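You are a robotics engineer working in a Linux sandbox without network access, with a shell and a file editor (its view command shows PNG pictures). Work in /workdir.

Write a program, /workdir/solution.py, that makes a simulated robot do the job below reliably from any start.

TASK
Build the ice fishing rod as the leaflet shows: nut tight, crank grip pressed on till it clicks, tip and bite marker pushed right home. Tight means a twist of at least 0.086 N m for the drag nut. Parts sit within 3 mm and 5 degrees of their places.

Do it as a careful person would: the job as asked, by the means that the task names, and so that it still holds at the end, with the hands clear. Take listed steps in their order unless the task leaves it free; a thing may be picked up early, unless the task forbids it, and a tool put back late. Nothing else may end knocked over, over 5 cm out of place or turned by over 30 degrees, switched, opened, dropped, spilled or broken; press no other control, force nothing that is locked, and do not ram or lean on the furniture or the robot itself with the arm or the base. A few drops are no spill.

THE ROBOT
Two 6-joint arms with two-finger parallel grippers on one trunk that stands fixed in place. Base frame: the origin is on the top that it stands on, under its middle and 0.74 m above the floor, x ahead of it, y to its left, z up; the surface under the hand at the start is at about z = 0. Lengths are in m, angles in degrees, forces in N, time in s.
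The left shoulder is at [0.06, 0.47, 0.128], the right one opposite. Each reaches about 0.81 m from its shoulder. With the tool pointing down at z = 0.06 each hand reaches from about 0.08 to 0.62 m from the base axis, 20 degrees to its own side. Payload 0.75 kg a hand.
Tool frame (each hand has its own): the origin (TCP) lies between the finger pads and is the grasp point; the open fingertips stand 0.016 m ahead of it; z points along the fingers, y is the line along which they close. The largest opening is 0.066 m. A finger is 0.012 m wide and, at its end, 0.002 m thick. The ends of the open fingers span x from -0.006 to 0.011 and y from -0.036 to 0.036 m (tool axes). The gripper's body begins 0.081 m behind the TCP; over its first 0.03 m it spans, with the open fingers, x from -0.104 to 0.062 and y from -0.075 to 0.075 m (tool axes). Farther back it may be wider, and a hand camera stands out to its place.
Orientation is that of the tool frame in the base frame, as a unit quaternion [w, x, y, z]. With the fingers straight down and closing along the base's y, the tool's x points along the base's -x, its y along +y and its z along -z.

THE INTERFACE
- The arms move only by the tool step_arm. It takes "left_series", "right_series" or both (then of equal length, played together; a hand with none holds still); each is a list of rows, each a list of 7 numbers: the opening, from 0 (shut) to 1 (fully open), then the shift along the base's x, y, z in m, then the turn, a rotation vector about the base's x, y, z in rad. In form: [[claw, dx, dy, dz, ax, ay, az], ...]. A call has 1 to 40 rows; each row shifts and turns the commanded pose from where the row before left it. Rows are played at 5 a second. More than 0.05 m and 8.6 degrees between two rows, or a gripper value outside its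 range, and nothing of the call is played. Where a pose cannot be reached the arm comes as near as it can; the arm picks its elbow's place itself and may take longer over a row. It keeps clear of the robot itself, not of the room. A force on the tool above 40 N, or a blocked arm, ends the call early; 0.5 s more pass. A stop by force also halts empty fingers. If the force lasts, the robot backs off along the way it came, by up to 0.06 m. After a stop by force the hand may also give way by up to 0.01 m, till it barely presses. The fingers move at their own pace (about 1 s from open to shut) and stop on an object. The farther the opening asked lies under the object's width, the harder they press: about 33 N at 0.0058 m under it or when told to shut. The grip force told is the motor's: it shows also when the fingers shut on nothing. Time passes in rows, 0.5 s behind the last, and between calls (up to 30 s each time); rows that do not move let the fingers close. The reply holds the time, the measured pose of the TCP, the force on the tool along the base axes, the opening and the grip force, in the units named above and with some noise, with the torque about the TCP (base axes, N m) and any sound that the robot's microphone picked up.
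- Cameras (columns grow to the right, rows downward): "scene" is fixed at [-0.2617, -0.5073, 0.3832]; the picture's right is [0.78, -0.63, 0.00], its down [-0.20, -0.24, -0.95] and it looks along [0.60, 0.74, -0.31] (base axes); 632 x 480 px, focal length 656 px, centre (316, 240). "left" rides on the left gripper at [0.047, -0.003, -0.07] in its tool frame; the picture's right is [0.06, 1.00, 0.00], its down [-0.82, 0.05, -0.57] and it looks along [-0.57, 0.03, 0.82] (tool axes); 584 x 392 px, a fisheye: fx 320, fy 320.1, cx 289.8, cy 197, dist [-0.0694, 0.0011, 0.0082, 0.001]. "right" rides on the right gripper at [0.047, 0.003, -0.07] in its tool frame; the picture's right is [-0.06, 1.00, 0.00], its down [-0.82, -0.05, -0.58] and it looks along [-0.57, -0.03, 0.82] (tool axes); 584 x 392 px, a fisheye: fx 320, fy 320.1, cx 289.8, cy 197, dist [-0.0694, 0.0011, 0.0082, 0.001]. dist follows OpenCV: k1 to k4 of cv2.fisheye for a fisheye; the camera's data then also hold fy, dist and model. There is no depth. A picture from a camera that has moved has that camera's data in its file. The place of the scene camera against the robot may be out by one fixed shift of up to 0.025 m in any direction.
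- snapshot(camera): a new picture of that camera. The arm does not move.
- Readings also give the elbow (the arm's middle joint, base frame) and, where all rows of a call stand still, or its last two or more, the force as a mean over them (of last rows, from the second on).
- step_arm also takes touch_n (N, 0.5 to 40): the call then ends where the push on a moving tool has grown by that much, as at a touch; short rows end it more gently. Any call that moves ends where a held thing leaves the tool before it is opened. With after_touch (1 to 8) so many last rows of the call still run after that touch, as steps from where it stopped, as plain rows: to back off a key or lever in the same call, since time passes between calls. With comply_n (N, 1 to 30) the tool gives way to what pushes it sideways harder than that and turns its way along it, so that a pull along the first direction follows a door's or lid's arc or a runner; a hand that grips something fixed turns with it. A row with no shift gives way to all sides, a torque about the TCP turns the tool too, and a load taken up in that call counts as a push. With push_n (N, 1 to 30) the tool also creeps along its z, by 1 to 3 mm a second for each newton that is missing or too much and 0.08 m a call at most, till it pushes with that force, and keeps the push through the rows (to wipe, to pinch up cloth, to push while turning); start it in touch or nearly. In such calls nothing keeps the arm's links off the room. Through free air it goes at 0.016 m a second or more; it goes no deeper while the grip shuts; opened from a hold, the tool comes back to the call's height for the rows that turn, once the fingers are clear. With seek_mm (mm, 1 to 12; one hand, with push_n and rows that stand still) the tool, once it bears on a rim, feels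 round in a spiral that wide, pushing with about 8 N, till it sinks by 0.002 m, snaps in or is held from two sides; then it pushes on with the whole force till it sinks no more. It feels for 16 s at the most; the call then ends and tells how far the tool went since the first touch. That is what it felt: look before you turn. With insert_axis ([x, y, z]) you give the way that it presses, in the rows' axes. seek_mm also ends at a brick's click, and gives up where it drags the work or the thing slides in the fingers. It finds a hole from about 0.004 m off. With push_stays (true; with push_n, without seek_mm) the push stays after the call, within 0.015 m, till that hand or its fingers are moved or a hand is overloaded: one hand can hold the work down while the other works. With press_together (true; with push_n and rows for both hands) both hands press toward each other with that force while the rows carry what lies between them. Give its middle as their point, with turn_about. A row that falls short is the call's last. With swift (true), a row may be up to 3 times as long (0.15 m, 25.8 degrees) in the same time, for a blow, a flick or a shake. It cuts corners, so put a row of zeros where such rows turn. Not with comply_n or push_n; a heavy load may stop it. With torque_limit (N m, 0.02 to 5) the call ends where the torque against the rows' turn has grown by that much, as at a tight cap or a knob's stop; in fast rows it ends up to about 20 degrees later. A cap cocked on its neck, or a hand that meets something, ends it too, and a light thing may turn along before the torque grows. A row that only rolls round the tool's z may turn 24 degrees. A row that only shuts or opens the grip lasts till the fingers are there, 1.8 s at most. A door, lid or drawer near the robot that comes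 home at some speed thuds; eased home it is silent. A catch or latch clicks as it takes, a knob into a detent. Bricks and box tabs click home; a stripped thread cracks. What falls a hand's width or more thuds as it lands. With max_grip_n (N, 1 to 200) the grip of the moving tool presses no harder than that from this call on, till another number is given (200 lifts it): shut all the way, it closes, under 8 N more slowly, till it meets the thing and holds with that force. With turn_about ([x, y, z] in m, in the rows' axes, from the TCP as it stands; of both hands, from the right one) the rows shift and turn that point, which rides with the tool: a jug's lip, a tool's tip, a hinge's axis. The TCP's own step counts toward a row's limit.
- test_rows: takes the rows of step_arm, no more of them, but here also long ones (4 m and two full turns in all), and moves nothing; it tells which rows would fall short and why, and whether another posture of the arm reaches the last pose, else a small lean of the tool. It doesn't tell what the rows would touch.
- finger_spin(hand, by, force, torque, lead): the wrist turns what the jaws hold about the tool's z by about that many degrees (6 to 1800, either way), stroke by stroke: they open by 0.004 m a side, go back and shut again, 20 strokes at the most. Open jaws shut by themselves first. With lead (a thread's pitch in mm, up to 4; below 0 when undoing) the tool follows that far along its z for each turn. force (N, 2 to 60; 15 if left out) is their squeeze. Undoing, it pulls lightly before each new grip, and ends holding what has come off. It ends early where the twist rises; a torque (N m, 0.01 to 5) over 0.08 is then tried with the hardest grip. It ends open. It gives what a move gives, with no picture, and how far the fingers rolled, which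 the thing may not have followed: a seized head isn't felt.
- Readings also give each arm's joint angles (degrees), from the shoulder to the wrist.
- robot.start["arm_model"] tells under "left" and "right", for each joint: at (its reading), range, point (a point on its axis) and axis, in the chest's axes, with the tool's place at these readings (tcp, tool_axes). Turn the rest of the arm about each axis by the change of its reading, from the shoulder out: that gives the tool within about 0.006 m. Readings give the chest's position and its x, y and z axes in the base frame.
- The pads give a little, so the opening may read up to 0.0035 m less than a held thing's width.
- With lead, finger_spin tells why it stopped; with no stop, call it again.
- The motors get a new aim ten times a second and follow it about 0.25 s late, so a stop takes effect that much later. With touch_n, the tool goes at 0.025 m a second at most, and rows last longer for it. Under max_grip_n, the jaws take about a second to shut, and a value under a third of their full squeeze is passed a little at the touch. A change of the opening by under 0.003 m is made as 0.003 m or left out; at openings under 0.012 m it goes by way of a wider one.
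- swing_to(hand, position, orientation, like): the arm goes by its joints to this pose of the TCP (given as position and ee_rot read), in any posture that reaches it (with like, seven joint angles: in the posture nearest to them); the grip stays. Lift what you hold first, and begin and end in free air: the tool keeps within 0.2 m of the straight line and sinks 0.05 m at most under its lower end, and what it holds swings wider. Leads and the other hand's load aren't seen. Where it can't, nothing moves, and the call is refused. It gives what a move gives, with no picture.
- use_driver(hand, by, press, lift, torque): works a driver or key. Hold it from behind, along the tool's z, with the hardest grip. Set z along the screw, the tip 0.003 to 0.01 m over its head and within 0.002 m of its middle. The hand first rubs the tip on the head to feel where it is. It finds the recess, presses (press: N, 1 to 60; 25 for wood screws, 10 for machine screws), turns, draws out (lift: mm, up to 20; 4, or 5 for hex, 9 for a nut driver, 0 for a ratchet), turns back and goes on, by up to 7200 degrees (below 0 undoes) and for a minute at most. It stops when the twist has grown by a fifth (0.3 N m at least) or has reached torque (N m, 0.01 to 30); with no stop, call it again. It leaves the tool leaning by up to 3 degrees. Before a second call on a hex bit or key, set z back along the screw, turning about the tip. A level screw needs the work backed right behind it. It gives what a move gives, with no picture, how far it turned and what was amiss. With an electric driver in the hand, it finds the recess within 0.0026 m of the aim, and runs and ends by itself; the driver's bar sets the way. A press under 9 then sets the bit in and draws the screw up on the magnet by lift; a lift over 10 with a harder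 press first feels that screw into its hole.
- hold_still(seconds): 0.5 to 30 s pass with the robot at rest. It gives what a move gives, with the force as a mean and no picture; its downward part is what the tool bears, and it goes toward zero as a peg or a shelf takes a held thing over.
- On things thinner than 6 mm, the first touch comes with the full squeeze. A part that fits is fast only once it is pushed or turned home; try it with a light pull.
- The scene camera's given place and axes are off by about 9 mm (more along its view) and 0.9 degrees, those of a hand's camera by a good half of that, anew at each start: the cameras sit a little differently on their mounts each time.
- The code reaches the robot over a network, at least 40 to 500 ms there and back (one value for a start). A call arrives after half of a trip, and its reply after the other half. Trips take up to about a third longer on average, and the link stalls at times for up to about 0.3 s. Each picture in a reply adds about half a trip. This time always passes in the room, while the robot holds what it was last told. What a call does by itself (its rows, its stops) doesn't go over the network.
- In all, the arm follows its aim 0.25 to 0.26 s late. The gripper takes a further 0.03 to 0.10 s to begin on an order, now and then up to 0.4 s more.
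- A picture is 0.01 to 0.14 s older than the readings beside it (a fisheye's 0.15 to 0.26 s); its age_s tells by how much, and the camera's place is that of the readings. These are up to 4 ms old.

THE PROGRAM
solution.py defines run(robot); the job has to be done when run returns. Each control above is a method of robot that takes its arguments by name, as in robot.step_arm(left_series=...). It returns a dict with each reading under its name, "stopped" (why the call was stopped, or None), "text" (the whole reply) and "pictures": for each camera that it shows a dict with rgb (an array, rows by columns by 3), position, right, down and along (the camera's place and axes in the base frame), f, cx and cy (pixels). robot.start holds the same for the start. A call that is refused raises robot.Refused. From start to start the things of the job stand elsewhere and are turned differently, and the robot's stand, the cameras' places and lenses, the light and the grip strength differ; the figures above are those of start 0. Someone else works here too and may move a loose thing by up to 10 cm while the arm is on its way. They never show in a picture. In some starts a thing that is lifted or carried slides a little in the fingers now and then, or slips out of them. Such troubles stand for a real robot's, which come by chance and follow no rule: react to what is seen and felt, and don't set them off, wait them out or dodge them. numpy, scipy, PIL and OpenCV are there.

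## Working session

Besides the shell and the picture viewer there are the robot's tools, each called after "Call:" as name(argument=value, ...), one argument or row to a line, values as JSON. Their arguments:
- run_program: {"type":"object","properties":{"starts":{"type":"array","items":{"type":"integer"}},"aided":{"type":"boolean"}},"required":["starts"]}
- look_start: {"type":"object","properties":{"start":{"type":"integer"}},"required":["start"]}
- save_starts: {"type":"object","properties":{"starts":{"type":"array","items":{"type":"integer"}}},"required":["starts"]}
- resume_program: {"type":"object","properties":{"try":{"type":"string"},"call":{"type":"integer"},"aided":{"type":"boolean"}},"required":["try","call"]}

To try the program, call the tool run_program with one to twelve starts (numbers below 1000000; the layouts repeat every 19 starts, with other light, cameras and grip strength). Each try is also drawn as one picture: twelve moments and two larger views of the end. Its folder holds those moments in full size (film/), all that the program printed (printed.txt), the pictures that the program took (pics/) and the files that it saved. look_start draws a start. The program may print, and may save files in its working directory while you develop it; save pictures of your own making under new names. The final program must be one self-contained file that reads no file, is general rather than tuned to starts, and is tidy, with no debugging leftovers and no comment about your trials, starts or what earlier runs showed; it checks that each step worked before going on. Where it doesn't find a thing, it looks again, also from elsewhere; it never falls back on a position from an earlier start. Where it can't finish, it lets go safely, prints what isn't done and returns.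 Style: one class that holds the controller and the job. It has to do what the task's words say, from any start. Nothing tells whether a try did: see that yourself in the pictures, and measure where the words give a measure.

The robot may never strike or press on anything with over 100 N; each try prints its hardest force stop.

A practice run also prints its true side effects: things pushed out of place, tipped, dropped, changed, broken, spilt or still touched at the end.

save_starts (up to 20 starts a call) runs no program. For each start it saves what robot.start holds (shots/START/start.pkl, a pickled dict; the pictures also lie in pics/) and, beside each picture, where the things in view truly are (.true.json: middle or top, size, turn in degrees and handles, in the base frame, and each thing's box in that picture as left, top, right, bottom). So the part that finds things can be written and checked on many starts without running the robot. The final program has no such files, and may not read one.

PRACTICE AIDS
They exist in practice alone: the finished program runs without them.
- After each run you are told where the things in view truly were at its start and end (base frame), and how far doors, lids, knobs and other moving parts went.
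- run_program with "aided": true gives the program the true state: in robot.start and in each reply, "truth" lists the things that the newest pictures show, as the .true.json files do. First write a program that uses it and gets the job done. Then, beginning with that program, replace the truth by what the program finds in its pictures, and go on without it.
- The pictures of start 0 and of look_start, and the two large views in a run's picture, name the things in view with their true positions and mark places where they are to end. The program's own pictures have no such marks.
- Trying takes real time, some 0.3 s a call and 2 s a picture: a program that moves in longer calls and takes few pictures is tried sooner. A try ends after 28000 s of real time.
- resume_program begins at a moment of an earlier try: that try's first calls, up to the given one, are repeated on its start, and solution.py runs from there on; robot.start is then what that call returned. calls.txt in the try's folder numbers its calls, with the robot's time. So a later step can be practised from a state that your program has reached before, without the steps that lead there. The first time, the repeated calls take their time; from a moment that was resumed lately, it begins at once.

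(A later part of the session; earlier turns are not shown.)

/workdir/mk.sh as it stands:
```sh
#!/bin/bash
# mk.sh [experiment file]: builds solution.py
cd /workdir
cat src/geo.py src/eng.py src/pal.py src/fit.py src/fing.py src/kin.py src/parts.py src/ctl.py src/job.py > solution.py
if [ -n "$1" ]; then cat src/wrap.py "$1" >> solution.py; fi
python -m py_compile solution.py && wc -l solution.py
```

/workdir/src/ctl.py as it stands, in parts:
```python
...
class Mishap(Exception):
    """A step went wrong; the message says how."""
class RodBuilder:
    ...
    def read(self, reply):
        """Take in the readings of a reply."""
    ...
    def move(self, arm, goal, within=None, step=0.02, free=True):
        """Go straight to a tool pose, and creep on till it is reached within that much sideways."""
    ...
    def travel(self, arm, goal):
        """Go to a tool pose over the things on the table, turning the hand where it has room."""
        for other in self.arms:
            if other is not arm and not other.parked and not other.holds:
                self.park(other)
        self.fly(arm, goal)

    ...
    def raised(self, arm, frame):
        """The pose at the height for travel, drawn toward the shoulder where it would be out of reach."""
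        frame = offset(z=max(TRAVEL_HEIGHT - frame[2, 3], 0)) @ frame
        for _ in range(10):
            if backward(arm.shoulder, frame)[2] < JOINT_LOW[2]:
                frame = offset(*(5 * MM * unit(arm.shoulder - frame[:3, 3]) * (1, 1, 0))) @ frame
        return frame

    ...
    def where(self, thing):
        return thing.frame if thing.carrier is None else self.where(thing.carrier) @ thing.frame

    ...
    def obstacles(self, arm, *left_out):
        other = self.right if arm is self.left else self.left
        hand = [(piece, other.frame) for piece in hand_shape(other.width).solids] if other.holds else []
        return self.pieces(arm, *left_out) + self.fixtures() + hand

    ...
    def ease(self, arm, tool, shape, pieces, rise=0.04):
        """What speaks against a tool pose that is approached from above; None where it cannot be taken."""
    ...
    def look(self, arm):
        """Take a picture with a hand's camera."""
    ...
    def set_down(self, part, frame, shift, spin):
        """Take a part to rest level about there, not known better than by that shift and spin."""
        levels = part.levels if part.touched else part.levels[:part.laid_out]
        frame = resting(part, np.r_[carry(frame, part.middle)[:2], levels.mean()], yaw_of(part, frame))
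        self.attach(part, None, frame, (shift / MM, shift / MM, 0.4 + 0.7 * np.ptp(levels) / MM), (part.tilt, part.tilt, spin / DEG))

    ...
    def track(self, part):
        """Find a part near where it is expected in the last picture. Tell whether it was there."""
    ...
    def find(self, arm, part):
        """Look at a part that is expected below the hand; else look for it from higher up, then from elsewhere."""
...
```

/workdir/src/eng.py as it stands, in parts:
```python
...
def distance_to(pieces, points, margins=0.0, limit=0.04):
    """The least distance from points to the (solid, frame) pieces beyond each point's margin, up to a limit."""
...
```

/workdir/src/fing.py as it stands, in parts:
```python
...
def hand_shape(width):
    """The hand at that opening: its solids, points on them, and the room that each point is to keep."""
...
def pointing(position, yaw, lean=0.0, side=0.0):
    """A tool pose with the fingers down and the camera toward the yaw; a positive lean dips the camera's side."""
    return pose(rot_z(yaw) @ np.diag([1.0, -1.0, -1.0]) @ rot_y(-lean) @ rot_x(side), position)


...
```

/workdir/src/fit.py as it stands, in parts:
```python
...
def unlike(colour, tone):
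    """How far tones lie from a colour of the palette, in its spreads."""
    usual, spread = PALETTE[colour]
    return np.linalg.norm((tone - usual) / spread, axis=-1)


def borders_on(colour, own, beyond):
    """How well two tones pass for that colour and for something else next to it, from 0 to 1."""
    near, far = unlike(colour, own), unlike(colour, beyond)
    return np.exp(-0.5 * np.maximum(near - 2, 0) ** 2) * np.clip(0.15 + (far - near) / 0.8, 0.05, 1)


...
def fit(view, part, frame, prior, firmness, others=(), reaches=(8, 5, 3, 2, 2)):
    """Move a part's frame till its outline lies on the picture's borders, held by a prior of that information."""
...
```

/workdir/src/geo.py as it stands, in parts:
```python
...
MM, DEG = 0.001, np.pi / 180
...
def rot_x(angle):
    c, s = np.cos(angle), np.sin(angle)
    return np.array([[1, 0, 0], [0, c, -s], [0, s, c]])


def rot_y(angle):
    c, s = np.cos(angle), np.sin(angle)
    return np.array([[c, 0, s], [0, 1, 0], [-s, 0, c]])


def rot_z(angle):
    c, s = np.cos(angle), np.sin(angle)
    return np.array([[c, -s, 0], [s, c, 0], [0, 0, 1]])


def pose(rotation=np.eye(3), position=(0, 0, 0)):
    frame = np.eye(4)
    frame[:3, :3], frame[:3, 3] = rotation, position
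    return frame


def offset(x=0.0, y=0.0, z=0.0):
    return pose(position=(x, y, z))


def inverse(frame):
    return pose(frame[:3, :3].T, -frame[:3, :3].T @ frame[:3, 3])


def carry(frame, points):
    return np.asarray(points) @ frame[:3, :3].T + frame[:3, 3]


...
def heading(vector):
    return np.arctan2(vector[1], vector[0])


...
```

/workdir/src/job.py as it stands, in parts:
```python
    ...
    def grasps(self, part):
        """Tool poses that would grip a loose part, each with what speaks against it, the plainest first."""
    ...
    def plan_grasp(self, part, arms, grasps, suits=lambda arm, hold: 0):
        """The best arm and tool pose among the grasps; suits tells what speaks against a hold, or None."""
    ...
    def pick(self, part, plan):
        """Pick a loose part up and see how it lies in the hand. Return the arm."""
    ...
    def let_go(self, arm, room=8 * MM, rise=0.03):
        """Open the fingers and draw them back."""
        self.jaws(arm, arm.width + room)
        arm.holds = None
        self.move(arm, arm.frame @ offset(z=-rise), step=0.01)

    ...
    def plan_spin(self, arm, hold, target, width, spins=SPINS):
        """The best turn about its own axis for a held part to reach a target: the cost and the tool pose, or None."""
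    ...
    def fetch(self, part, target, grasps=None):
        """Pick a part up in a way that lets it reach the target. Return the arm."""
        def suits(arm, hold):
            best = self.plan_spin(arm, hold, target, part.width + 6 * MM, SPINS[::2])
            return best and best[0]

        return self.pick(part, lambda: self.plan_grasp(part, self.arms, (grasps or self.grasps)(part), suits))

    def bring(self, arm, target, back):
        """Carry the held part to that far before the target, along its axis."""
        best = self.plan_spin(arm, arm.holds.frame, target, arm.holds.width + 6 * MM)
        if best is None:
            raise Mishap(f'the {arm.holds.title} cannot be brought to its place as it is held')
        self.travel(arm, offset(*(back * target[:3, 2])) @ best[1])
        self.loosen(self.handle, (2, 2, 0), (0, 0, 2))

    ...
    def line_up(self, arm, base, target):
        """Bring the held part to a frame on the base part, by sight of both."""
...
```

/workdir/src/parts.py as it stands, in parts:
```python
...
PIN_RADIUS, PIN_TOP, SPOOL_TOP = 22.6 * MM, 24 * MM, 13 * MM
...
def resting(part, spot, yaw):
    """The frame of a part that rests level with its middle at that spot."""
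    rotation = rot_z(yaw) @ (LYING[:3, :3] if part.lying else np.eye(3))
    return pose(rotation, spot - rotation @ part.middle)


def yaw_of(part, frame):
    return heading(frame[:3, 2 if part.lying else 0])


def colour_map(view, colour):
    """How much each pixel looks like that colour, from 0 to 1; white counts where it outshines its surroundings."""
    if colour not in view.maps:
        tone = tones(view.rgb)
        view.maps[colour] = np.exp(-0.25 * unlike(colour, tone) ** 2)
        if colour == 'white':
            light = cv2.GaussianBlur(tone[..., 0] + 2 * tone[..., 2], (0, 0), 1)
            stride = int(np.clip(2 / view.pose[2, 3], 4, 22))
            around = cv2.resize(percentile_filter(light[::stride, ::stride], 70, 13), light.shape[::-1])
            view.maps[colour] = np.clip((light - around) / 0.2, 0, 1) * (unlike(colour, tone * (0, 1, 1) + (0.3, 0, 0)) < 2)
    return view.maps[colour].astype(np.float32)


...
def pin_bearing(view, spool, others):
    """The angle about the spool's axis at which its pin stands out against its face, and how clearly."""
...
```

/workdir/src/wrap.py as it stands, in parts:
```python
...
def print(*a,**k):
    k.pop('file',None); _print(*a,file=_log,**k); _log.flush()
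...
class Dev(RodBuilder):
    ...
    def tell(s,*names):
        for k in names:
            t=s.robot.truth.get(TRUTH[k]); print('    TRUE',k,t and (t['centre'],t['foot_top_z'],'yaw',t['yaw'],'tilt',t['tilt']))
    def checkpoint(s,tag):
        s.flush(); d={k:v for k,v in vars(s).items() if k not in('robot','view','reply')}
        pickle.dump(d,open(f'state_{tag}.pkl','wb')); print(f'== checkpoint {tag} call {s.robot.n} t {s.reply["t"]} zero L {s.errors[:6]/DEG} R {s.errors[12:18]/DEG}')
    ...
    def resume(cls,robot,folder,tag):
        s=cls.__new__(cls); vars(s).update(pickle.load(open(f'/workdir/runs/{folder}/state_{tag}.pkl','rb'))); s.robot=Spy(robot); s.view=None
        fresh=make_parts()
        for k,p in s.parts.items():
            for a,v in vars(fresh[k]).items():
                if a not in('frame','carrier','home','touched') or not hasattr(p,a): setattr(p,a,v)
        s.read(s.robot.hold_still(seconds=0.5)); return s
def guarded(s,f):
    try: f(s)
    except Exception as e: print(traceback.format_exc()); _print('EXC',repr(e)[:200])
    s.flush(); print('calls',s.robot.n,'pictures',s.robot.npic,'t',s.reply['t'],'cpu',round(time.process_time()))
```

```bash
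cd /workdir && cat src/job.py src/wrap.py exp/e8.py
```

```text
    # ------------------------------------------------------------ picking up

    def grasps(self, part):
        """Tool poses that would grip a loose part, each with what speaks against it, the plainest first."""
        found, frame = [], part.frame
        if part is self.handle:
            spot, depth, yaws, sides = (-41 * MM, 0, 12 * MM), FINGER_END, yaw_of(part, frame) + np.array([0, np.pi]), [0]
        elif part.lying:
            spot, depth, yaws = part.grip_spot, part.grip_depth, [yaw_of(part, frame)]
            sides = [0, 10, -10, 20, -20, 30, -30]
        else:
            spot, depth, yaws, sides = part.grip_spot, part.grip_depth, np.arange(0, 360, 15) * DEG, [0]
        for yaw in yaws:
            for lean in (0, 8, -8, 16, -16, 24, -24) if part is not self.parts['nut'] else (0,):
                for side in sides:
                    tool = pointing(carry(frame, spot), yaw, lean * DEG, side * DEG) @ offset(-part.grip_aside, 0, -depth)
                    found.append((abs(lean) / 12 + abs(side) / 25, tool))
        return sorted(found, key=lambda entry: entry[0])

    def plan_grasp(self, part, arms, grasps, suits=lambda arm, hold: 0):
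        """The best arm and tool pose among the grasps; suits tells what speaks against a hold, or None."""
        best, shape = None, hand_shape(min(part.width + 14 * MM, OPENING))
        for arm in arms:
            pieces = self.obstacles(arm, part)
            for cost, tool in grasps:
                if best and cost > best[0]:
                    break
                strain = self.ease(arm, tool, shape, pieces)
                if strain is not None:
                    cost += strain + 0.15 * np.linalg.norm(turn_vector(tool[:3, :3] @ arm.frame[:3, :3].T)) + 0.3 * arm.parked
                    later = suits(arm, inverse(tool) @ part.frame) if not best or cost < best[0] else None
                    if later is not None and (not best or cost + later < best[0]):
                        best = cost + later, arm, tool
        if best is None:
            raise Mishap(f'no grasp for the {part.title} is within reach')
        return best[1:]

    def approach(self, part, plan):
        """Bring open fingers round a part, by a plan that gives an arm and a tool pose. Return the arm."""
        if part.frame is None:
            self.survey([part])
        for _ in range(6):
            arm, tool = plan()
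            self.travel(arm, self.raised(arm, tool @ offset(z=-0.05)))
            hold = inverse(tool) @ part.frame
            self.find(arm, part)
            if self.view.arm is not arm or np.linalg.norm(difference(part.frame, tool @ hold, part.middle)[:3]) > 0.025:
                continue
            again, tool = plan()
            if again is not arm:
                continue
            hold = inverse(tool) @ part.frame
            arm.grip = min(part.width + 14 * MM, OPENING)
            (self.move if tool[:3, 0] @ arm.frame[:3, 0] > 0.8 else self.travel)(arm, tool @ offset(z=-0.035))
            self.look(arm)
            if not self.track(part) or np.linalg.norm(difference(part.frame, tool @ hold, part.middle)[:3]) > 0.015:
                continue
            self.move(arm, part.frame @ inverse(hold) @ offset(z=-part.grip_above), within=MM)
            self.look(arm)
            self.track(part)
            self.move(arm, part.frame @ inverse(hold), within=0.6 * MM, step=0.006)
            return arm
        raise Mishap(f'the {part.title} did not stay where it was seen')

    def grip(self, arm, part, force=200):
        self.jaws(arm, 0, force)
        part.touched = True
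        if abs(arm.width - part.width + 2 * MM) > 4 * MM:
            raise Mishap(f'the fingers did not close on the {part.title}')
        arm.holds = part
        self.attach(part, arm, self.where(part), (1, 0.4, 1), (1.5, 3, 2))
        part.frame[1, 3] -= carry(part.frame, part.grip_spot)[1]

    def pick(self, part, plan):
        """Pick a loose part up and see how it lies in the hand. Return the arm."""
        arm = self.approach(part, plan)
        self.grip(arm, part)
        self.move(arm, offset(z=0.03) @ arm.frame, step=0.008)
        self.look(arm)
        if not self.track(part):
            raise Mishap(f'the {part.title} is not seen in the hand')
        return arm

    def let_go(self, arm, room=8 * MM, rise=0.03):
        """Open the fingers and draw them back."""
        self.jaws(arm, arm.width + room)
        arm.holds = None
        self.move(arm, arm.frame @ offset(z=-rise), step=0.01)

    # ------------------------------------------------------------ the handle's place

    def work_places(self):
        """Frames for the handle where both hands reach the spindle and the whole rod has room, the best first."""
        handle, fixtures = self.handle, self.fixtures()
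        lane = np.array([(x, y, 0.014) for x in np.arange(0.09, 0.34, 0.01) for y in (-0.012, 0.012)])
        things = self.pieces(handle) + fixtures
        found = []
        for x in np.arange(0.15, 0.31, 0.015):
            for y in np.arange(-0.06, 0.1, 0.015):
                reach = max(np.hypot(*((x, y) - arm.shoulder[:2])) for arm in self.arms)
                for yaw in range(-110, -69, 10):
                    frame = pose(rot_z(yaw * DEG), (x, y, 0))
                    gap = min(distance_to(things, carry(frame, handle.skin[::3]), limit=0.025),
                              distance_to(fixtures, carry(frame, lane)))
                    cost = np.hypot(x - 0.22, y) / 0.05 + max(reach - 0.53, 0) / 0.01 + abs(yaw + 90) / 25 - gap / 0.006
                    found.append((cost, gap, frame))
        return [frame for _, gap, frame in sorted(found, key=lambda entry: entry[0]) if gap > 0.008]

    def lay_out_handle(self):
        handle = self.handle
        places = self.work_places()
        if not places:
            raise Mishap('there is no room for the rod')
        shape = hand_shape(handle.width + 8 * MM)

        def suits(arm, hold):
            return self.ease(arm, places[0] @ inverse(hold), shape, self.obstacles(arm, handle))

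        arm = self.pick(handle, lambda: self.plan_grasp(handle, self.arms, self.grasps(handle), suits))
        tool = places[0] @ inverse(handle.frame)
        self.travel(arm, offset(z=0.03) @ tool)
        self.move(arm, offset(z=-MM) @ tool, step=0.006, free=False)
        self.set_down(handle, self.where(handle), 4 * MM, 4 * DEG)
        self.let_go(arm, rise=0.05)
        self.find(arm, handle)

    # ------------------------------------------------------------ fitting a part

    def plan_spin(self, arm, hold, target, width, spins=SPINS):
        """The best turn about its own axis for a held part to reach a target: the cost and the tool pose, or None."""
        shape, pieces, best = hand_shape(width), self.obstacles(arm, arm.holds), None
        for spin in spins:
            tool = target @ pose(rot_z(spin)) @ inverse(hold)
            strain = self.ease(arm, tool, shape, pieces) if tool[2, 2] < -0.5 else None
            if strain is not None and (best is None or strain < best[0]):
                best = strain, tool
        return best

    def fetch(self, part, target, grasps=None):
        """Pick a part up in a way that lets it reach the target. Return the arm."""
        def suits(arm, hold):
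            best = self.plan_spin(arm, hold, target, part.width + 6 * MM, SPINS[::2])
            return best and best[0]

        return self.pick(part, lambda: self.plan_grasp(part, self.arms, (grasps or self.grasps)(part), suits))

    def bring(self, arm, target, back):
        """Carry the held part to that far before the target, along its axis."""
        best = self.plan_spin(arm, arm.holds.frame, target, arm.holds.width + 6 * MM)
        if best is None:
            raise Mishap(f'the {arm.holds.title} cannot be brought to its place as it is held')
        self.travel(arm, offset(*(back * target[:3, 2])) @ best[1])
        self.loosen(self.handle, (2, 2, 0), (0, 0, 2))

    def tool_for(self, arm, target):
        """The tool pose that brings the held part's end and axis to the target, with the least turn."""
        held = self.where(arm.holds)
        return pose(swing(held[:3, 2], target[:3, 2]) @ held[:3, :3], target[:3, 3]) @ inverse(arm.holds.frame)

    def line_up(self, arm, base, target):
        """Bring the held part to a frame on the base part, by sight of both."""
        for _ in range(4):
            self.look(arm)
            if not self.track(arm.holds):
                raise Mishap(f'the {arm.holds.title} is not seen in the hand')
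            if not any([self.track(part) for part in (base.carrier, base) if part is not None]):
                raise Mishap(f'the {base.title} is not where it was')
            goal = self.tool_for(arm, self.where(base) @ target)
            miss = np.linalg.norm(difference(goal, arm.frame, arm.holds.frame[:3, 3])[:3])
            self.move(arm, goal, 0.5 * MM, step=0.01)
            if miss < 3 * MM:
                return

    def shake(self, arm, way, size):
        """Rub to and fro across the way in, keeping the push."""
        across = unit(np.cross(way, arm.frame[:3, 3] - arm.shoulder))
        for side in (across, np.cross(way, across)):
            shifts = [offset(*(side * size * share)) for share in (0.5, 1, 0.5, 0, -0.5, -1, -0.5, 0)]
            self.follow(arm, [backward(arm.shoulder, shift @ arm.frame) for shift in shifts], free=False)

    def feed(self, arm, base, mouth, depth, spare=2 * MM):
        """Feed the held part in at the mouth, a frame on the base part, till no more than the spare depth is left."""
        for _ in range(3):
            self.line_up(arm, base, mouth @ offset(z=3 * MM))
            entry = self.where(base) @ mouth
            goal, way = self.tool_for(arm, entry @ offset(z=-depth)), -entry[:3, 2]
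            for size in (2 * MM, 2.5 * MM, 3 * MM, 0):
                left = self.advance(arm, goal, way)
                print('   feed', arm.holds.title, 'left', round(left / MM, 1), 'at', (inverse(entry) @ self.where(arm.holds))[:3, 3] / MM, self.reply[arm.name + '_force'])
                if left < spare:
                    return
                if size:
                    self.shake(arm, way, size)
            self.move(arm, offset(*(-way * (depth - left + 8 * MM))) @ arm.frame, step=0.005, free=False)
            self.loosen(self.handle, (2, 2, 0), (0, 0, 2))
            self.loosen(arm.holds, (1, 0, 1), (0, 3, 0))
        raise Mishap(f'the {arm.holds.title} does not go on')

    def leave_on(self, arm, base, seat):
        """Let go of the held part at its seat on the base part, and look at it there."""
        part = arm.holds
        spin = rot_z(heading((inverse(self.where(base) @ seat) @ self.where(part))[:3, 0]))
        self.let_go(arm, 6 * MM, 0.02)
        self.attach(part, base, self.where(base) @ seat @ pose(spin), (1, 1, 2), (2, 2, 2))
        self.loosen(self.handle, (2, 2, 0), (0, 0, 2))
        self.find(arm, self.handle)
        return self.track(part)

    # ------------------------------------------------------------ the reel

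    def slip_on(self, name):
        """Put a washer, the spool or the nut on the spindle."""
        part, handle, seat = self.parts[name], self.handle, offset(z=SEATS[name])
        arm = self.fetch(part, handle.frame @ seat)
        self.bring(arm, handle.frame @ seat, SPINDLE_TOP + 0.02 - SEATS[name])
        proud = max(FINGER_END - part.frame[2, 3], 0)
        self.feed(arm, handle, offset(z=SPINDLE_TOP), SPINDLE_TOP - SEATS[name] - proud - 0.5 * MM)
        self.leave_on(arm, handle, seat)

    def centre_brass(self):
        """Nudge the brass washer off the spindle's shoulder, where it hangs unless it is centred."""
        brass, handle = self.parts['brass'], self.handle
        arm = self.view.arm
        for tries in range(4):
            aside = brass.frame[:2, 3]
            if np.linalg.norm(aside) < (0.55 + 0.1 * tries) * MM:
                return
            tools = [handle.frame @ pointing((0, 0, SEATS['brass']), heading(aside) + side * 90 * DEG) for side in (-1, 1)]
            tool = min(tools, key=lambda tool: abs(backward(arm.shoulder, tool)[5] - 0.5 * arm.joints[5]))
            hold = inverse(handle.frame) @ tool @ offset(-PAD_MIDDLE, 0, -FINGER_END)
            arm.grip = brass.width + 6 * MM
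            self.move(arm, offset(z=0.02) @ handle.frame @ hold, MM)
            self.find(arm, handle)
            self.move(arm, offset(z=4 * MM) @ handle.frame @ hold, 0.5 * MM)
            self.advance(arm, handle.frame @ hold, -UP)
            self.jaws(arm, 0, 6)
            self.let_go(arm, 6 * MM, 0.02)
            self.loosen(handle, (1, 1, 0), (0, 0, 1))
            self.loosen(brass, (1.5, 1.5, 0.5), (2, 2, 0))
            self.find(arm, handle)
            self.track(brass)

    def hold_handle(self):
        """Take the cork in the left hand, leaning away from the spindle so that the right hand has room."""
        handle, arm = self.handle, self.left
        shape, best = hand_shape(44 * MM), None
        pieces = self.obstacles(arm, handle) + [(SWEEP, handle.frame)]
        for turned in (0, np.pi):
            for lean in range(0, 50, 5):
                tool = handle.frame @ pointing((-128 * MM, 0, 13.6 * MM), turned, -lean * DEG * np.cos(turned))
                tool = tool @ offset(-PAD_MIDDLE, 0, -11 * MM)
                strain = self.ease(arm, tool, shape, pieces)
                if strain is not None and (best is None or strain + lean / 90 < best[0]):
                    best = strain + lean / 90, inverse(handle.frame) @ tool
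        if best is None:
            raise Mishap('the handle cannot be held')
        arm.grip = 46 * MM
        self.travel(arm, offset(z=0.045) @ handle.frame @ best[1])
        self.find(arm, handle)
        self.move(arm, offset(z=0.02) @ handle.frame @ best[1], within=MM)
        self.move(arm, handle.frame @ best[1], within=0.7 * MM, step=0.006)
        self.jaws(arm, 0)
        if abs(arm.width - 26 * MM) > 4 * MM:
            raise Mishap('the fingers did not close on the cork')
        arm.holds = handle
        self.centre(arm)
        self.loosen(handle, (1.5, 1.5, 0.3), (0.3, 0.3, 2))

    def release_handle(self):
        self.let_go(self.left, 16 * MM, 0.04)
        self.set_down(self.handle, self.handle.frame, 3 * MM, 2 * DEG)

    def round_nut(self, height=0.0):
        """The right hand's pose at the beginning of a stroke, with the fingertips just over the spool's pin."""
        joints = backward(self.right.shoulder, pointing(carry(self.handle.frame, (0, 0, 34.5 * MM + FINGER_END + height)), 0))
        return forward(self.right.shoulder, np.r_[joints[:5], -STROKE / 2])

    def twist(self, arm):
        """The torque against a tightening turn, as a mean of some readings."""
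        readings = [self.reply[arm.name + '_torque'][2]]
        for _ in range(2):
            self.read(self.robot.hold_still(seconds=0.5))
            readings.append(self.reply[arm.name + '_torque'][2])
        return np.mean(readings)

    def tighten_nut(self):
        """Screw the nut down stroke by stroke with the right wrist, while the left hand holds the handle."""
        nut, handle, arm = self.parts['nut'], self.handle, self.right
        self.hold_handle()
        arm.grip = 40 * MM
        self.travel(arm, self.round_nut(0.05))
        self.find(arm, handle)
        self.move(arm, self.round_nut(0.016), MM)
        running = []
        for _ in range(14):
            self.look(arm)
            self.track(handle)
            self.track(nut)
            if np.any(np.abs(difference(self.round_nut(), arm.frame, np.zeros(3))[:3]) > np.array([1.5, 1.5, 2.5]) * MM):
                self.move(arm, self.round_nut(), 0.8 * MM, step=0.006)
                self.centre(arm)
            self.jaws(arm, 0)
            if abs(arm.width - nut.width + MM) > 3 * MM:
                raise Mishap('the fingers did not close on the nut')
            tight = False
            if self.roll(arm, STROKE / 2 - 25 * DEG, torque_limit=0.1):
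                running.append(self.twist(arm))
            else:
                for _ in range(8):
                    self.roll(arm, arm.joints[5] + 4 * DEG)
                    twist = self.twist(arm)
                    print('    twist', round(twist, 3), np.round(running, 3), arm.joints[5] / DEG)
                    tight = twist > np.median(running or [0.03]) + 0.15
                    if tight:
                        break
            self.jaws(arm, 31 * MM)
            self.loosen(handle, (1, 1, 0.5), (0.4, 0.4, 1))
            self.loosen(nut, (0, 0, 1), (0, 0, 0))
            if tight:
                break
            self.roll(arm, -STROKE / 2)
        self.let_go(arm, 8 * MM, 0.03)
        self.release_handle()
        self.find(arm, handle)
        self.track(nut)

    # ------------------------------------------------------------ the crank

    def find_pin(self, arm):
        """Look straight down on the spool and turn its frame's x toward the pin."""
        spool, handle = self.parts['spool'], self.handle
        arm.grip = OPENING
        for side in (-1, 1, 0):
            tool = pointing(carry(handle.frame, (0, 0, 0.075)), heading(handle.frame[:3, 3] - arm.shoulder) + side * 70 * DEG, -25 * DEG)
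            self.travel(arm, offset(*((handle.frame - tool @ arm.mount)[:3, 3] * (1, 1, 0))) @ tool)
            self.find(arm, handle)
            if self.track(spool):
                angle, clear = pin_bearing(self.view, self.where(spool), self.pieces(spool))
                print('   pin', angle / DEG, clear, yaw_of(spool, self.where(spool) @ pose(rot_z(angle))) / DEG)
        spool.frame = spool.frame @ pose(rot_z(angle))


# ======== dev wrapper
import pickle, os, sys, time, traceback
_log=open('log.txt','w'); _print=print
def print(*a,**k):
    k.pop('file',None); _print(*a,file=_log,**k); _log.flush()
np.set_printoptions(suppress=True, linewidth=220, precision=1)
TRUTH={'handle':'rod handle','cork':'cork washer','spool':'red line spool','brass':'brass washer','nut':'drag nut','crank':'crank grip','tip':'yellow rod tip','marker':'bite marker'}
def truth_frame(name,t):
    c=np.array(t['centre']); R=rot_z(t['yaw']*DEG); z0=t['foot_top_z'][0]
    if name=='handle': return pose(R,(c+R@[0.033,0,0])*[1,1,0])
    if name=='tip': return pose(R@rot_y(np.pi/2),c-R@[0.1,0,0])
    if name=='marker': return pose(R@rot_y(np.pi/2),c-R@[0.029,0,0])
    if name=='crank': R=R@rot_y(-t['tilt']*DEG); return pose(R,c-R@[0,0,0.0125])
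    return pose(R,[c[0],c[1],z0])
class Spy:
    def __init__(s, robot): s.r=robot; s.start=robot.start; s.Refused=robot.Refused; s.n=0; s.truth={}; s.pic=None; s.npic=0
    def __getattr__(s, name):
        f=getattr(s.r,name)
        def g(**k):
            s.n+=1; r=f(**k)
            t=r.get('truth') or []
            if isinstance(t,dict): t=t.get('things',[])
            if name=='snapshot': s.pic=list(r['pictures'].values())[0]; s.npic+=1; s.truth={}
            for x in t: s.truth[x['name']]=x
            extra=[l for l in r['text'].split('\n') if l.strip() and not l.startswith(('t:','left_','right_','chest','left joints','right joints'))]
            if name!='snapshot' and (extra or r['stopped']): print(f'  [{s.n}] {name} !!',r['stopped'],extra)
            return r
        return g
_fit=fit; LAST=[]
def fit(*a,**k):
    r=_fit(*a,**k); LAST.append(r); return r
class Dev(RodBuilder):
    def key(s,part): return [k for k,p in s.parts.items() if p is part][0]
    def note(s,kind,part,ok):
        k=s.key(part); r=max(LAST,key=lambda r:getattr(r,'merit',r.score)) if LAST else None
        t=s.robot.truth.get(TRUTH[k]); e=''
        if t is not None and part.frame is not None:
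            d=difference(s.where(part),truth_frame(k,t),part.middle); e=f'err {d[:3]/MM}'+(f' yaw {d[5]/DEG:.1f}' if k in('handle','tip','marker') else '')
        if r is not None and hasattr(r,'marks'): s.marks.append((k,r.marks.pixels,r.support))
        if ok or kind!='search' and r is not None and r.seen>0.2:
            h=f' in hand {carry(part.frame,part.grip_spot)/MM} axis {part.frame[:3,2]/DEG}' if any(part.carrier is a for a in s.arms) else f' on handle {part.frame[:3,3]/MM} axis {part.frame[:3,2]/DEG}' if part.carrier is not None else ''
            if t is not None and part.carrier is s.handle: h+=f' TRUE z {t["foot_top_z"]} tilt {t["tilt"]}'
            print(f'  [{s.robot.n}] p{s.robot.npic} {kind} {k} {"ok" if ok else "FAIL"} {getattr(r,"merit",r.score):.2f}/{r.seen:.2f} s{getattr(r,"surprise",0):.0f} {e}{h}')
    def flush(s):
        if getattr(s,'shot',None): s.shot['marks']=s.marks; pickle.dump(s.shot,open('p%03d.pkl'%s.shot['n'],'wb'))
        s.shot=None; s.marks=[]
    def look(s,arm):
        s.flush(); v=super().look(arm)
        s.shot=dict(n=s.robot.npic,call=s.robot.n,pic=s.robot.pic,arm=arm.name,tool=arm.frame,mount=arm.mount,width=arm.width,truth=dict(s.robot.truth),told=arm.told,
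                    frames={k:s.where(p) for k,p in s.parts.items() if p.frame is not None},holds=arm.holds and s.key(arm.holds)); return v
    def track(s,part,*a,**k): LAST.clear(); ok=super().track(part,*a,**k); s.note('track',part,ok); return ok
    def search(s,part,*a,**k): LAST.clear(); ok=super().search(part,*a,**k); s.note('search',part,ok); return ok
    def jaws(s,arm,*a,**k): super().jaws(arm,*a,**k); print(f'  [{s.robot.n}] jaws {arm.name} {arm.grip/MM:.0f} -> {arm.width/MM:.1f} force {s.reply[arm.name+"_gripper_force"]}')
    def grip(s,arm,part,*a,**k):
        print('    before grip',s.key(part),carry(inverse(arm.frame)@s.where(part),part.grip_spot)/MM); return super().grip(arm,part,*a,**k)
    def command(s,aims,**o):
        before={a.name:a.told for a in s.arms}; r=super().command(aims,**o)
        for a in s.arms:
            if a.name in aims:
                with open('moves.pkl','ab') as f: pickle.dump(dict(n=s.robot.n,arm=a.name,before=before[a.name],told=a.told,lead=a.lead,play=a.play.copy(),ok=r,rows=len(aims[a.name]),grip=a.grip,w=np.r_[s.reply[a.name+'_force'],s.reply[a.name+'_torque']],holds=a.holds is not None),f)
        return r
    def tell(s,*names):
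        for k in names:
            t=s.robot.truth.get(TRUTH[k]); print('    TRUE',k,t and (t['centre'],t['foot_top_z'],'yaw',t['yaw'],'tilt',t['tilt']))
    def checkpoint(s,tag):
        s.flush(); d={k:v for k,v in vars(s).items() if k not in('robot','view','reply')}
        pickle.dump(d,open(f'state_{tag}.pkl','wb')); print(f'== checkpoint {tag} call {s.robot.n} t {s.reply["t"]} zero L {s.errors[:6]/DEG} R {s.errors[12:18]/DEG}')
    @classmethod
    def resume(cls,robot,folder,tag):
        s=cls.__new__(cls); vars(s).update(pickle.load(open(f'/workdir/runs/{folder}/state_{tag}.pkl','rb'))); s.robot=Spy(robot); s.view=None
        fresh=make_parts()
        for k,p in s.parts.items():
            for a,v in vars(fresh[k]).items():
                if a not in('frame','carrier','home','touched') or not hasattr(p,a): setattr(p,a,v)
        s.read(s.robot.hold_still(seconds=0.5)); return s
def guarded(s,f):
    try: f(s)
    except Exception as e: print(traceback.format_exc()); _print('EXC',repr(e)[:200])
    s.flush(); print('calls',s.robot.n,'pictures',s.robot.npic,'t',s.reply['t'],'cpu',round(time.process_time()))
def job(s):
    s.survey(list(s.parts.values())); s.checkpoint('survey')
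    s.lay_out_handle(); s.checkpoint('handle')
    for n in ('cork','spool','brass'):
        s.slip_on(n); s.checkpoint(n)
    s.centre_brass(); s.checkpoint('centred')
    s.slip_on('nut'); s.checkpoint('nuton'); s.tighten_nut(); s.checkpoint('tight')
    s.find_pin(s.right); s.tell('spool','nut','brass'); s.checkpoint('pin')
    c=s.parts['crank']; a=s.left
    for flip in (0,np.pi):
        t=pointing(carry(c.frame,c.middle),yaw_of(c,c.frame)+flip)@offset(z=-0.05)
        if slack(backward(a.shoulder,t))<0: continue
        s.travel(a,s.raised(a,t)); s.find(a,c)
        t=pointing(carry(c.frame,c.middle),heading(t[:3,0]))@offset(z=-0.045)
        s.move(a,t); s.look(a); s.track(c); s.tell('crank')
def run(robot): guarded(Dev(Spy(robot)),job)
```

```bash
cd /workdir && cat sh.py sh2.py && tail -40 runs/018_start6/log.txt && ls runs/018_start6 | head -80 && ls shots && ls shots/0 shots/0/pics
```

```text
# sh.py run n1 n2 ... [-b x0,y0,x1,y1] [-r raw] : montage of dev pictures with marks
from dev import *
args=sys.argv[1:]; run=args.pop(0); box=None; raw=False; size=440; cols=4
if '-b' in args: i=args.index('-b'); box=np.array(eval(args[i+1]),float).reshape(2,2); del args[i:i+2]
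if '-s' in args: i=args.index('-s'); size=int(args[i+1]); del args[i:i+2]
if '-c' in args: i=args.index('-c'); cols=int(args[i+1]); del args[i:i+2]
if '-r' in args: args.remove('-r'); raw=True
from types import SimpleNamespace as R
ims=[]
for n in args:
    rr=run
    if ':' in n: rr,n=n.split(':'); rr=glob.glob('runs/'+run[:3]+'_start'+rr)[0][5:]
    s=pickle.load(open(f'runs/{rr}/p{int(n):03d}.pkl','rb'))
    res=[] if raw else [R(marks=R(pixels=p),support=w) for k,p,w in s['marks']]
    ims.append(overlay(s['pic'],res,size,f"{rr[9:]} p{n} {s['arm']} {s['holds'] or ''}",box=box if box is not None else [[130,10],[450,330]],pad=0))
tiles(ims,'/tmp/a.png',min(cols,len(ims)))
# sh2.py run part n1 n2 ... : crops round a part's believed place
from dev import *
args=sys.argv[1:]; run=args.pop(0); name=args.pop(0); half=45; size=330; cols=4; marks=False
if '-h' in args: i=args.index('-h'); half=int(args[i+1]); del args[i:i+2]
if '-s' in args: i=args.index('-s'); size=int(args[i+1]); del args[i:i+2]
if '-c' in args: i=args.index('-c'); cols=int(args[i+1]); del args[i:i+2]
if '-m' in args: args.remove('-m'); marks=True
P=make_parts(); ims=[]
for n in args:
    rr=run
    if ':' in n: rr,n=n.split(':'); rr=glob.glob('runs/'+run[:3]+'_start'+rr)[0][5:]
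    s=pickle.load(open(f'runs/{rr}/p{int(n):03d}.pkl','rb'))
    v=make_view(s['pic'],s['tool']@s['mount']); m=[p for k,p,w in s['marks'] if k==name]
    c=m[0].mean(0) if m else to_pixels(v,carry(s['frames'][name],P[name].middle))
    k=size/(2*half); M=np.array([[k,0,size/2-k*c[0]],[0,k,size/2-k*c[1]]]); im=cv2.warpAffine(np.ascontiguousarray(s['pic']['rgb']),M,(size,size),flags=cv2.INTER_CUBIC)
    if marks:
        for kk,p,w in s['marks']:
            for q,ww in zip(p@M[:,:2].T+M[:,2],w): cv2.circle(im,tuple(int(x) for x in q),1,(0,255,255) if ww>0.4 else (255,0,255),-1)
    cv2.putText(im,f"{rr[9:]} p{n}",(3,12),0,0.45,(255,255,0)); ims.append(im)
tiles(ims,'/tmp/a.png',min(cols,len(ims)))
  [272] p46 track handle ok 0.86/0.58 s0 err [-1.3 -5.3  0.2] yaw -0.0
  [272] p46 track nut ok 0.72/0.97 s1 err [-0.2 -4.6  0.4] on handle [-0.5  0.1 29.3] axis [-0.5 -0.2 57.3] TRUE z [0.029, 0.043] tilt 0
  [273] jaws right 0 -> 23.9 force 32.7
  [277] jaws right 31 -> 30.9 force 0.0
  [280] p47 track handle ok 0.85/0.60 s0 err [-1.3 -6.3  0.2] yaw 0.1
  [280] p47 track nut ok 0.71/1.00 s0 err [-1.2 -5.5  0.6] on handle [-0.4  0.1 28.4] axis [-0.7 -0.1 57.3] TRUE z [0.028, 0.043] tilt 0
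  [283] jaws right 0 -> 23.4 force 32.6
  [287] jaws right 31 -> 31.2 force 0.2
  [290] p48 track handle ok 0.85/0.59 s0 err [-0.6 -5.5  0.2] yaw 0.0
  [290] p48 track nut ok 0.69/0.96 s0 err [-0.5 -4.8 -0.3] on handle [-0.4  0.1 27.6] axis [-0.7 -0.2 57.3] TRUE z [0.028, 0.042] tilt 0
  [291] jaws right 0 -> 23.7 force 33.4
  [292] step_arm !! stopped in row 26 (right hand): the torque grew by the amount asked; the commanded pose is now the measured one ['stopped in row 26 (right hand): the torque grew by the amount asked; the commanded pose is now the measured one']
    twist 0.167 [0.  0.  0.  0.  0.1 0.1 0. ] 42.562749082633275
    twist 0.207 [0.  0.  0.  0.  0.1 0.1 0. ] 46.532546646105516
  [299] jaws right 31 -> 31.5 force 0.1
  [300] jaws right 40 -> 39.5 force 0.1
  [302] jaws left 42 -> 42.1 force 0.1
  [305] p49 track handle ok 0.90/0.76 s1 err [-0.5 -5.2  0. ] yaw -0.1
  [305] p49 track nut ok 0.73/1.00 s0 err [-1.  -5.2 -0.3] on handle [-0.3  0.  26.7] axis [-0.5 -0.1 57.3] TRUE z [0.027, 0.041] tilt 0
== checkpoint tight call 305 t 457.9 zero L [ 1.9 -0.3 -0.4 -6.4  1.3  0.2] R [ 1.7 -0.1  0.7 -4.5 -0.9  0.2]
  [309] p50 track handle ok 0.65/0.77 s1 err [-0.4 -5.3  0. ] yaw -0.4
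  [309] p50 track spool ok 0.95/1.00 s0 err [-0.6 -4.5 -0.3] on handle [ 0.3  0.1 10.7] axis [-0.5 -0.2 57.3] TRUE z [0.011, 0.035] tilt 0
   pin 135.6589439089758 0.3438616896934142 -104.33457531675826
  [313] p51 track handle ok 0.82/0.75 s1 err [-0.3 -4.9  0. ] yaw -0.2
  [313] p51 track spool ok 0.95/1.00 s0 err [-0.6 -4.2 -0.4] on handle [ 0.4  0.1 10.6] axis [-0.4 -0.1 57.3] TRUE z [0.011, 0.035] tilt 0
   pin 134.88990379267537 0.5579908083823748 -104.94606810704478
  [317] p52 track handle ok 0.73/0.76 s0 err [-0.3 -4.9  0. ] yaw -0.1
  [317] p52 track spool ok 0.95/1.00 s0 err [-0.6 -4.2 -0.4] on handle [ 0.4  0.1 10.6] axis [-0.4 -0.1 57.3] TRUE z [0.011, 0.035] tilt 0
   pin 134.72208426057566 0.5703362674022334 -104.91689910972457
    TRUE spool ([0.309, 0.011, 0.023], [0.011, 0.035], 'yaw', -104.0, 'tilt', 0)
    TRUE nut ([0.309, 0.012, 0.034], [0.027, 0.041], 'yaw', -3.0, 'tilt', 0)
    TRUE brass ([0.309, 0.011, 0.026], [0.025, 0.027], 'yaw', 68.0, 'tilt', 0)
== checkpoint pin call 317 t 500.5 zero L [ 1.9 -0.3 -0.4 -6.4  1.3  0.2] R [ 1.7 -0.1  0.7 -4.4 -1.1  0.3]
  [322] p53 track crank ok 0.80/1.00 s2 err [-0.9 -4.3 -1.8]
  [325] p54 track crank ok 0.85/1.00 s6 err [-2.  -5.1  0.6]
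    TRUE crank ([0.373, 0.342, 0.006], [0.0, 0.013], 'yaw', 108.0, 'tilt', 89)
  [328] p55 track crank ok 0.87/1.00 s1 err [-2.1 -5.4  0.9]
  [331] p56 track crank ok 0.78/1.00 s1 err [-2.2 -5.4  1.3]
    TRUE crank ([0.373, 0.342, 0.006], [0.0, 0.013], 'yaw', 108.0, 'tilt', 89)
calls 331 pictures 56 t 530.7 cpu 12
calls.txt
film
film.png
log.txt
moves.pkl
p001.pkl
p002.pkl
p003.pkl
p004.pkl
p005.pkl
p006.pkl
p007.pkl
p008.pkl
p009.pkl
p010.pkl
p011.pkl
p012.pkl
p013.pkl
p014.pkl
p015.pkl
p016.pkl
p017.pkl
p018.pkl
p019.pkl
p020.pkl
p021.pkl
p022.pkl
p023.pkl
p024.pkl
p025.pkl
p026.pkl
p027.pkl
p028.pkl
p029.pkl
p030.pkl
p031.pkl
p032.pkl
p033.pkl
p034.pkl
p035.pkl
p036.pkl
p037.pkl
p038.pkl
p039.pkl
p040.pkl
p041.pkl
p042.pkl
p043.pkl
p044.pkl
p045.pkl
p046.pkl
p047.pkl
p048.pkl
p049.pkl
p050.pkl
p051.pkl
p052.pkl
p053.pkl
p054.pkl
p055.pkl
p056.pkl
pics
printed.txt
solution.py
state_brass.pkl
state_centred.pkl
state_cork.pkl
state_handle.pkl
state_nuton.pkl
state_pin.pkl
state_spool.pkl
state_survey.pkl
state_tight.pkl
0
1
10
11
12
13
14
15
16
17
18
2
3
4
5
6
7
8
9
shots/0:
pics
start.pkl

shots/0/pics:
000_left.json
000_left.png
000_left.true.json
000_right.json
000_right.png
000_right.true.json
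000_scene.json
000_scene.png
000_scene.true.json
```

```bash
cd /workdir && cat dev.py && sed -i "s/^from dev import \*/from dev import *\nload_src('geo','eng','pal','fit','fing','kin','parts')/" sh2.py && head -4 sh2.py && python sh2.py 018_start6 crank 53 54 55 56 2:57 2:58 2:59 2:60 -h 50
```

```text
import pickle,glob,sys,json,time
import numpy as np, cv2
from PIL import Image, ImageDraw
np.set_printoptions(suppress=True,linewidth=200,precision=3)
def load_src(*names):
    g=sys._getframe(1).f_globals
    for n in names: exec(compile(open('/workdir/src/'+n+'.py').read(),n,'exec'),g)
def quat_pose(r,h):
    from scipy.spatial.transform import Rotation
    w,x,y,z=r[h+'_ee_rot']; T=np.eye(4); T[:3,:3]=Rotation.from_quat([x,y,z,w]).as_matrix(); T[:3,3]=r[h+'_position']; return T
def tiles(ims,out,cols,size=None):
    ims=[Image.fromarray(i) if isinstance(i,np.ndarray) else i for i in ims]
    w=max(i.width for i in ims);h=max(i.height for i in ims)
    M=Image.new('RGB',(w*cols,h*((len(ims)+cols-1)//cols)))
    for k,i in enumerate(ims): M.paste(i,((k%cols)*w,(k//cols)*h))
    M.save(out)
def cam_pose(p):
    from scipy.spatial.transform import Rotation
    T=np.eye(4); T[:3,:3]=Rotation.from_matrix(np.array([p['right'],p['down'],p['along']]).T).as_matrix(); T[:3,3]=p['position']; return T
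def snap(f):
    r=pickle.load(open(f,'rb')); h=list(r['pictures'])[0]; p=r['pictures'][h]
    return dict(hand=h,pic=p,cam=cam_pose(p),tool=quat_pose(r['last'],h),width=r['last'][h+'_width'],truth={t['name']:t for t in r.get('truth',[])},file=f,last=r['last'])
def overlay(pic,results,size=440,label='',pad=12,box=None):
    P=np.vstack([r.marks.pixels for r in results if hasattr(r,'marks')] or [np.array([[0,0],[583,391]])]) if box is None else np.array(box,float)
    c=(P.min(0)+P.max(0))/2; h=(P.max(0)-P.min(0)).max()/2+pad; s=size/(2*h)
    M=np.array([[s,0,size/2-s*c[0]],[0,s,size/2-s*c[1]]])
    im=cv2.warpAffine((255*(pic['rgb']/255.)**0.8).astype(np.uint8),M,(size,size),flags=cv2.INTER_CUBIC)
    for r in results:
        if not hasattr(r,'marks'): continue
        for p,w in zip(r.marks.pixels,r.support):
            q=s*(p-c)+size/2
            cv2.circle(im,(int(q[0]*16),int(q[1]*16)),16,(0,255,255) if w>0.4 else (255,0,255),-1,cv2.LINE_AA,4)
    im=np.ascontiguousarray(im[::-1,::-1])
    cv2.putText(im,label,(3,12),cv2.FONT_HERSHEY_SIMPLEX,0.42,(0,0,0),3); cv2.putText(im,label,(3,12),cv2.FONT_HERSHEY_SIMPLEX,0.42,(255,255,0),1)
    return im
def truth_frame(name,t,g):
    rot_z,rot_y,pose,DEG=g['rot_z'],g['rot_y'],g['pose'],g['DEG']
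    c=np.array(t['centre']); R=rot_z(t['yaw']*DEG); z0=t['foot_top_z'][0]
    if name=='rod handle': return pose(R,(c+R@[0.033,0,0])*[1,1,0])
    if name=='yellow rod tip': return pose(R@rot_y(np.pi/2),c-R@[0.1,0,0])
    if name=='bite marker': return pose(R@rot_y(np.pi/2),c-R@[0.029,0,0])
    if name=='crank grip': R=R@rot_y(-t['tilt']*DEG); return pose(R,c-R@[0,0,0.0125])
    if name in('tip rest','parts board'): z0=0
    return pose(R,[c[0],c[1],z0])
# sh2.py run part n1 n2 ... : crops round a part's believed place
from dev import *
load_src('geo','eng','pal','fit','fing','kin','parts')
args=sys.argv[1:]; run=args.pop(0); name=args.pop(0); half=45; size=330; cols=4; marks=False
```

View /tmp/a.png

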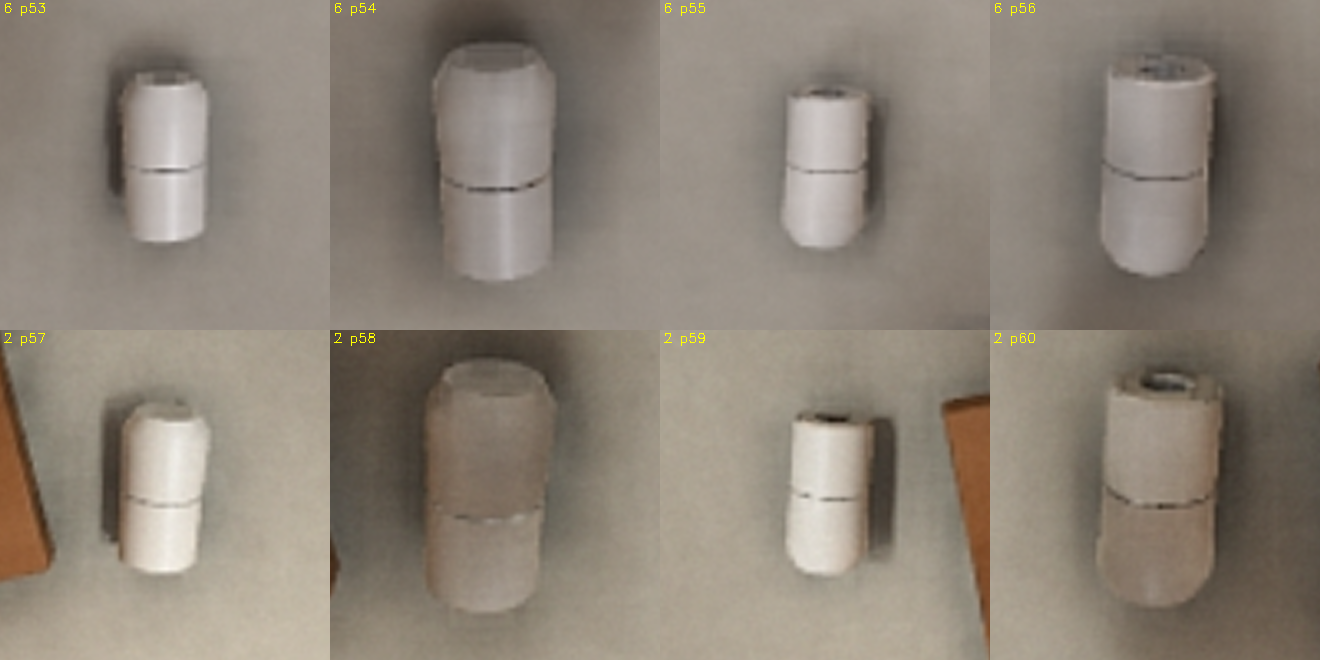

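```bash
cd /workdir && python - <<'E'
import re
def sub(f,a,b,c=1):
    s=open(f).read(); assert s.count(a)>=1,(f,a); open(f,'w').write(s.replace(a,b) if c==0 else s.replace(a,b,c))
sub('src/fing.py',"@ rot_y(-lean) @ rot_x(side), position)","@ rot_x(side) @ rot_y(-lean), position)")
sub('src/fit.py',"""    near, far = unlike(colour, own), unlike(colour, beyond)
""","""    if colour == 'white':
        tinted = np.linalg.norm((own - (0, 0.05, -0.05)) / (0.6, 0.1, 0.1), axis=-1)
        return np.exp(-0.5 * np.maximum(tinted - 2, 0) ** 2) * np.clip(0.15 + (own - beyond)[..., 0] / 0.06, 0.05, 1)
    near, far = unlike(colour, own), unlike(colour, beyond)
""")
sub('src/job.py',"""            self.travel(arm, self.raised(arm, tool @ offset(z=-0.05)))
""","""            above = tool @ offset(z=-0.05) if tool[2, 2] < -0.8 else pointing(tool[:3, 3], heading(tool[:3, 0]))
            self.travel(arm, self.raised(arm, above))
""")
s=open('src/job.py').read()
i=s.index("            if self.track(spool):\n                angle")
s=s[:i]+'''            if self.track(spool):
                angle, clear = pin_bearing(self.view, self.where(spool), self.pieces(spool))
                if clear > 0.15:
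                    spool.frame = spool.frame @ pose(rot_z(angle))
                    return
        raise Mishap("the spool's pin is not seen")

    def crank_grasp(self, frame):
        """The tool pose that takes the lying crank grip aslant from its closed end, so that it can be stood up."""
        crank = self.parts['crank']
        return pointing(carry(frame, crank.grip_spot), yaw_of(crank, frame), 47 * DEG) @ offset(-4.5 * MM, 0, -13 * MM)

    def lay_out_crank(self, target):
        """Lay the crank grip down where, and turned so that, a hand can take it aslant and bring it to the target."""
        crank, shape, places = self.parts['crank'], hand_shape(27 * MM), []
        for arm in self.arms:
            frame = resting(crank, np.zeros(3), 0)
            fitting = self.plan_spin(arm, inverse(self.crank_grasp(frame)) @ frame, target, crank.width + 6 * MM)
            pieces = self.obstacles(arm, crank)
            for x in (0.18, 0.23, 0.28) if fitting else ():
                for y in np.sign(arm.shoulder[1]) * np.array([0.08, 0.14, 0.2, 0.26]) + (0 if arm is self.left else 0.06):
                    spot = np.array([x, y, crank.levels[0]])
                    gap = distance_to(pieces, spot[None], limit=0.06)
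                    for yaw in np.arange(0, 360, 30) * DEG if gap > 0.03 else ():
                        frame = resting(crank, spot, yaw)
                        strain = self.ease(arm, self.crank_grasp(frame), shape, pieces)
                        if strain is not None:
                            places.append((fitting[0] + strain - gap / 0.06, frame))
        places = [frame for _, frame in sorted(places, key=lambda entry: entry[0])]

        def cost_of(arm, hold):
            pieces = self.obstacles(arm, crank)
            for rank, place in enumerate(places[:12]):
                strain = self.ease(arm, place @ inverse(hold), shape, pieces)
                if strain is not None:
                    yield strain + 0.1 * rank, place

        def suits(arm, hold):
            return min((cost for cost, _ in cost_of(arm, hold)), default=None)

        arm = self.pick(crank, lambda: self.plan_grasp(crank, self.arms, self.grasps(crank), suits))
        tool = min(cost_of(arm, crank.frame), key=lambda entry: entry[0])[1] @ inverse(crank.frame)
        self.travel(arm, offset(z=0.03) @ tool)
        self.move(arm, offset(z=-0.5 * MM) @ tool, step=0.006, free=False)
        self.set_down(crank, self.where(crank), 4 * MM, 4 * DEG)
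        self.let_go(arm, rise=0.05)
        self.find(arm, crank)
'''
open('src/job.py','w').write(s)
E
cat > exp/e9.py <<'E'
def job(s):
    c,spool=s.parts['crank'],s.parts['spool']
    seat=offset(x=PIN_RADIUS,z=SPOOL_TOP); target=s.where(spool)@seat
    t=time.process_time()
    s.lay_out_crank(target); s.tell('crank'); s.checkpoint('relaid')
    arm=s.fetch(c,target,lambda p:[(0,s.crank_grasp(p.frame))]); s.tell('crank'); print(arm.name,arm.joints/DEG)
    s.bring(arm,target,0.03); print(arm.joints/DEG)
    s.line_up(arm,spool,offset(x=PIN_RADIUS,z=PIN_TOP+3*MM)); s.look(arm); s.track(c); s.track(spool); s.tell('crank','spool'); s.checkpoint('over')
def run(robot): guarded(Dev.resume(robot,'018_start6','pin'),job)
E
./mk.sh exp/e9.py
```

```text
1448 solution.py
```

Call:
resume_program(
  try="018_start6",
  call=317,
  aided=true,
)

```text
start 6: the program ran to its end; ended at 611 s after 90 calls; force stops 0; side effects: jig knob is still touched; picture: runs/019_start6/film.png
truly, at the start (base frame, m): rod handle middle [0.215, 0.297, 0.02], turned -87.0 degrees; cork washer middle [0.435, 0.204, 0.02], turned -92.0 degrees; red line spool middle [0.216, 0.033, 0.012], turned -156.0 degrees; brass washer middle [0.433, 0.149, 0.019], turned -92.0 degrees; yellow rod tip middle [0.447, -0.056, 0.02], turned -94.0 degrees; bite marker middle [0.404, -0.042, 0.02], turned -94.0 degrees; drag nut middle [0.309, 0.257, 0.007], turned 119.0 degrees; crank grip middle [0.373, 0.342, 0.006], turned 108.0 degrees; ice fishing lure middle [0.63, -0.45, 0.006], turned -88.0 degrees; ice fishing lure middle [0.67, -0.37, 0.006], turned -101.0 degrees; woolly hat middle [0.62, 0.598, 0.093], turned -75.0 degrees; parts board middle [0.435, 0.219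, 0.012], turned -92.0 degrees; leaflet middle [0.598, 0.159, 0.133], turned -86.0 degrees; cloudberry jar middle [0.68, -0.77, 0.053], turned -127.0 degrees
truly, at the end (base frame, m): rod handle middle [0.301, 0.036, 0.02], turned -88.0 degrees; red line spool middle [0.302, 0.003, 0.023], turned -103.0 degrees; brass washer middle [0.302, 0.003, 0.026], turned 69.0 degrees; yellow rod tip middle [0.447, -0.056, 0.02], turned -94.0 degrees; bite marker middle [0.404, -0.042, 0.02], turned -94.0 degrees; drag nut middle [0.302, 0.003, 0.034], turned -2.0 degrees; crank grip middle [0.297, -0.015, 0.043], turned -118.0 degrees; tip rest middle [0.426, -0.04, 0.011], turned -94.0 degrees; parts board middle [0.435, 0.219, 0.012], turned -92.0 degrees; leaflet middle [0.598, 0.159, 0.133], turned -86.0 degrees
```

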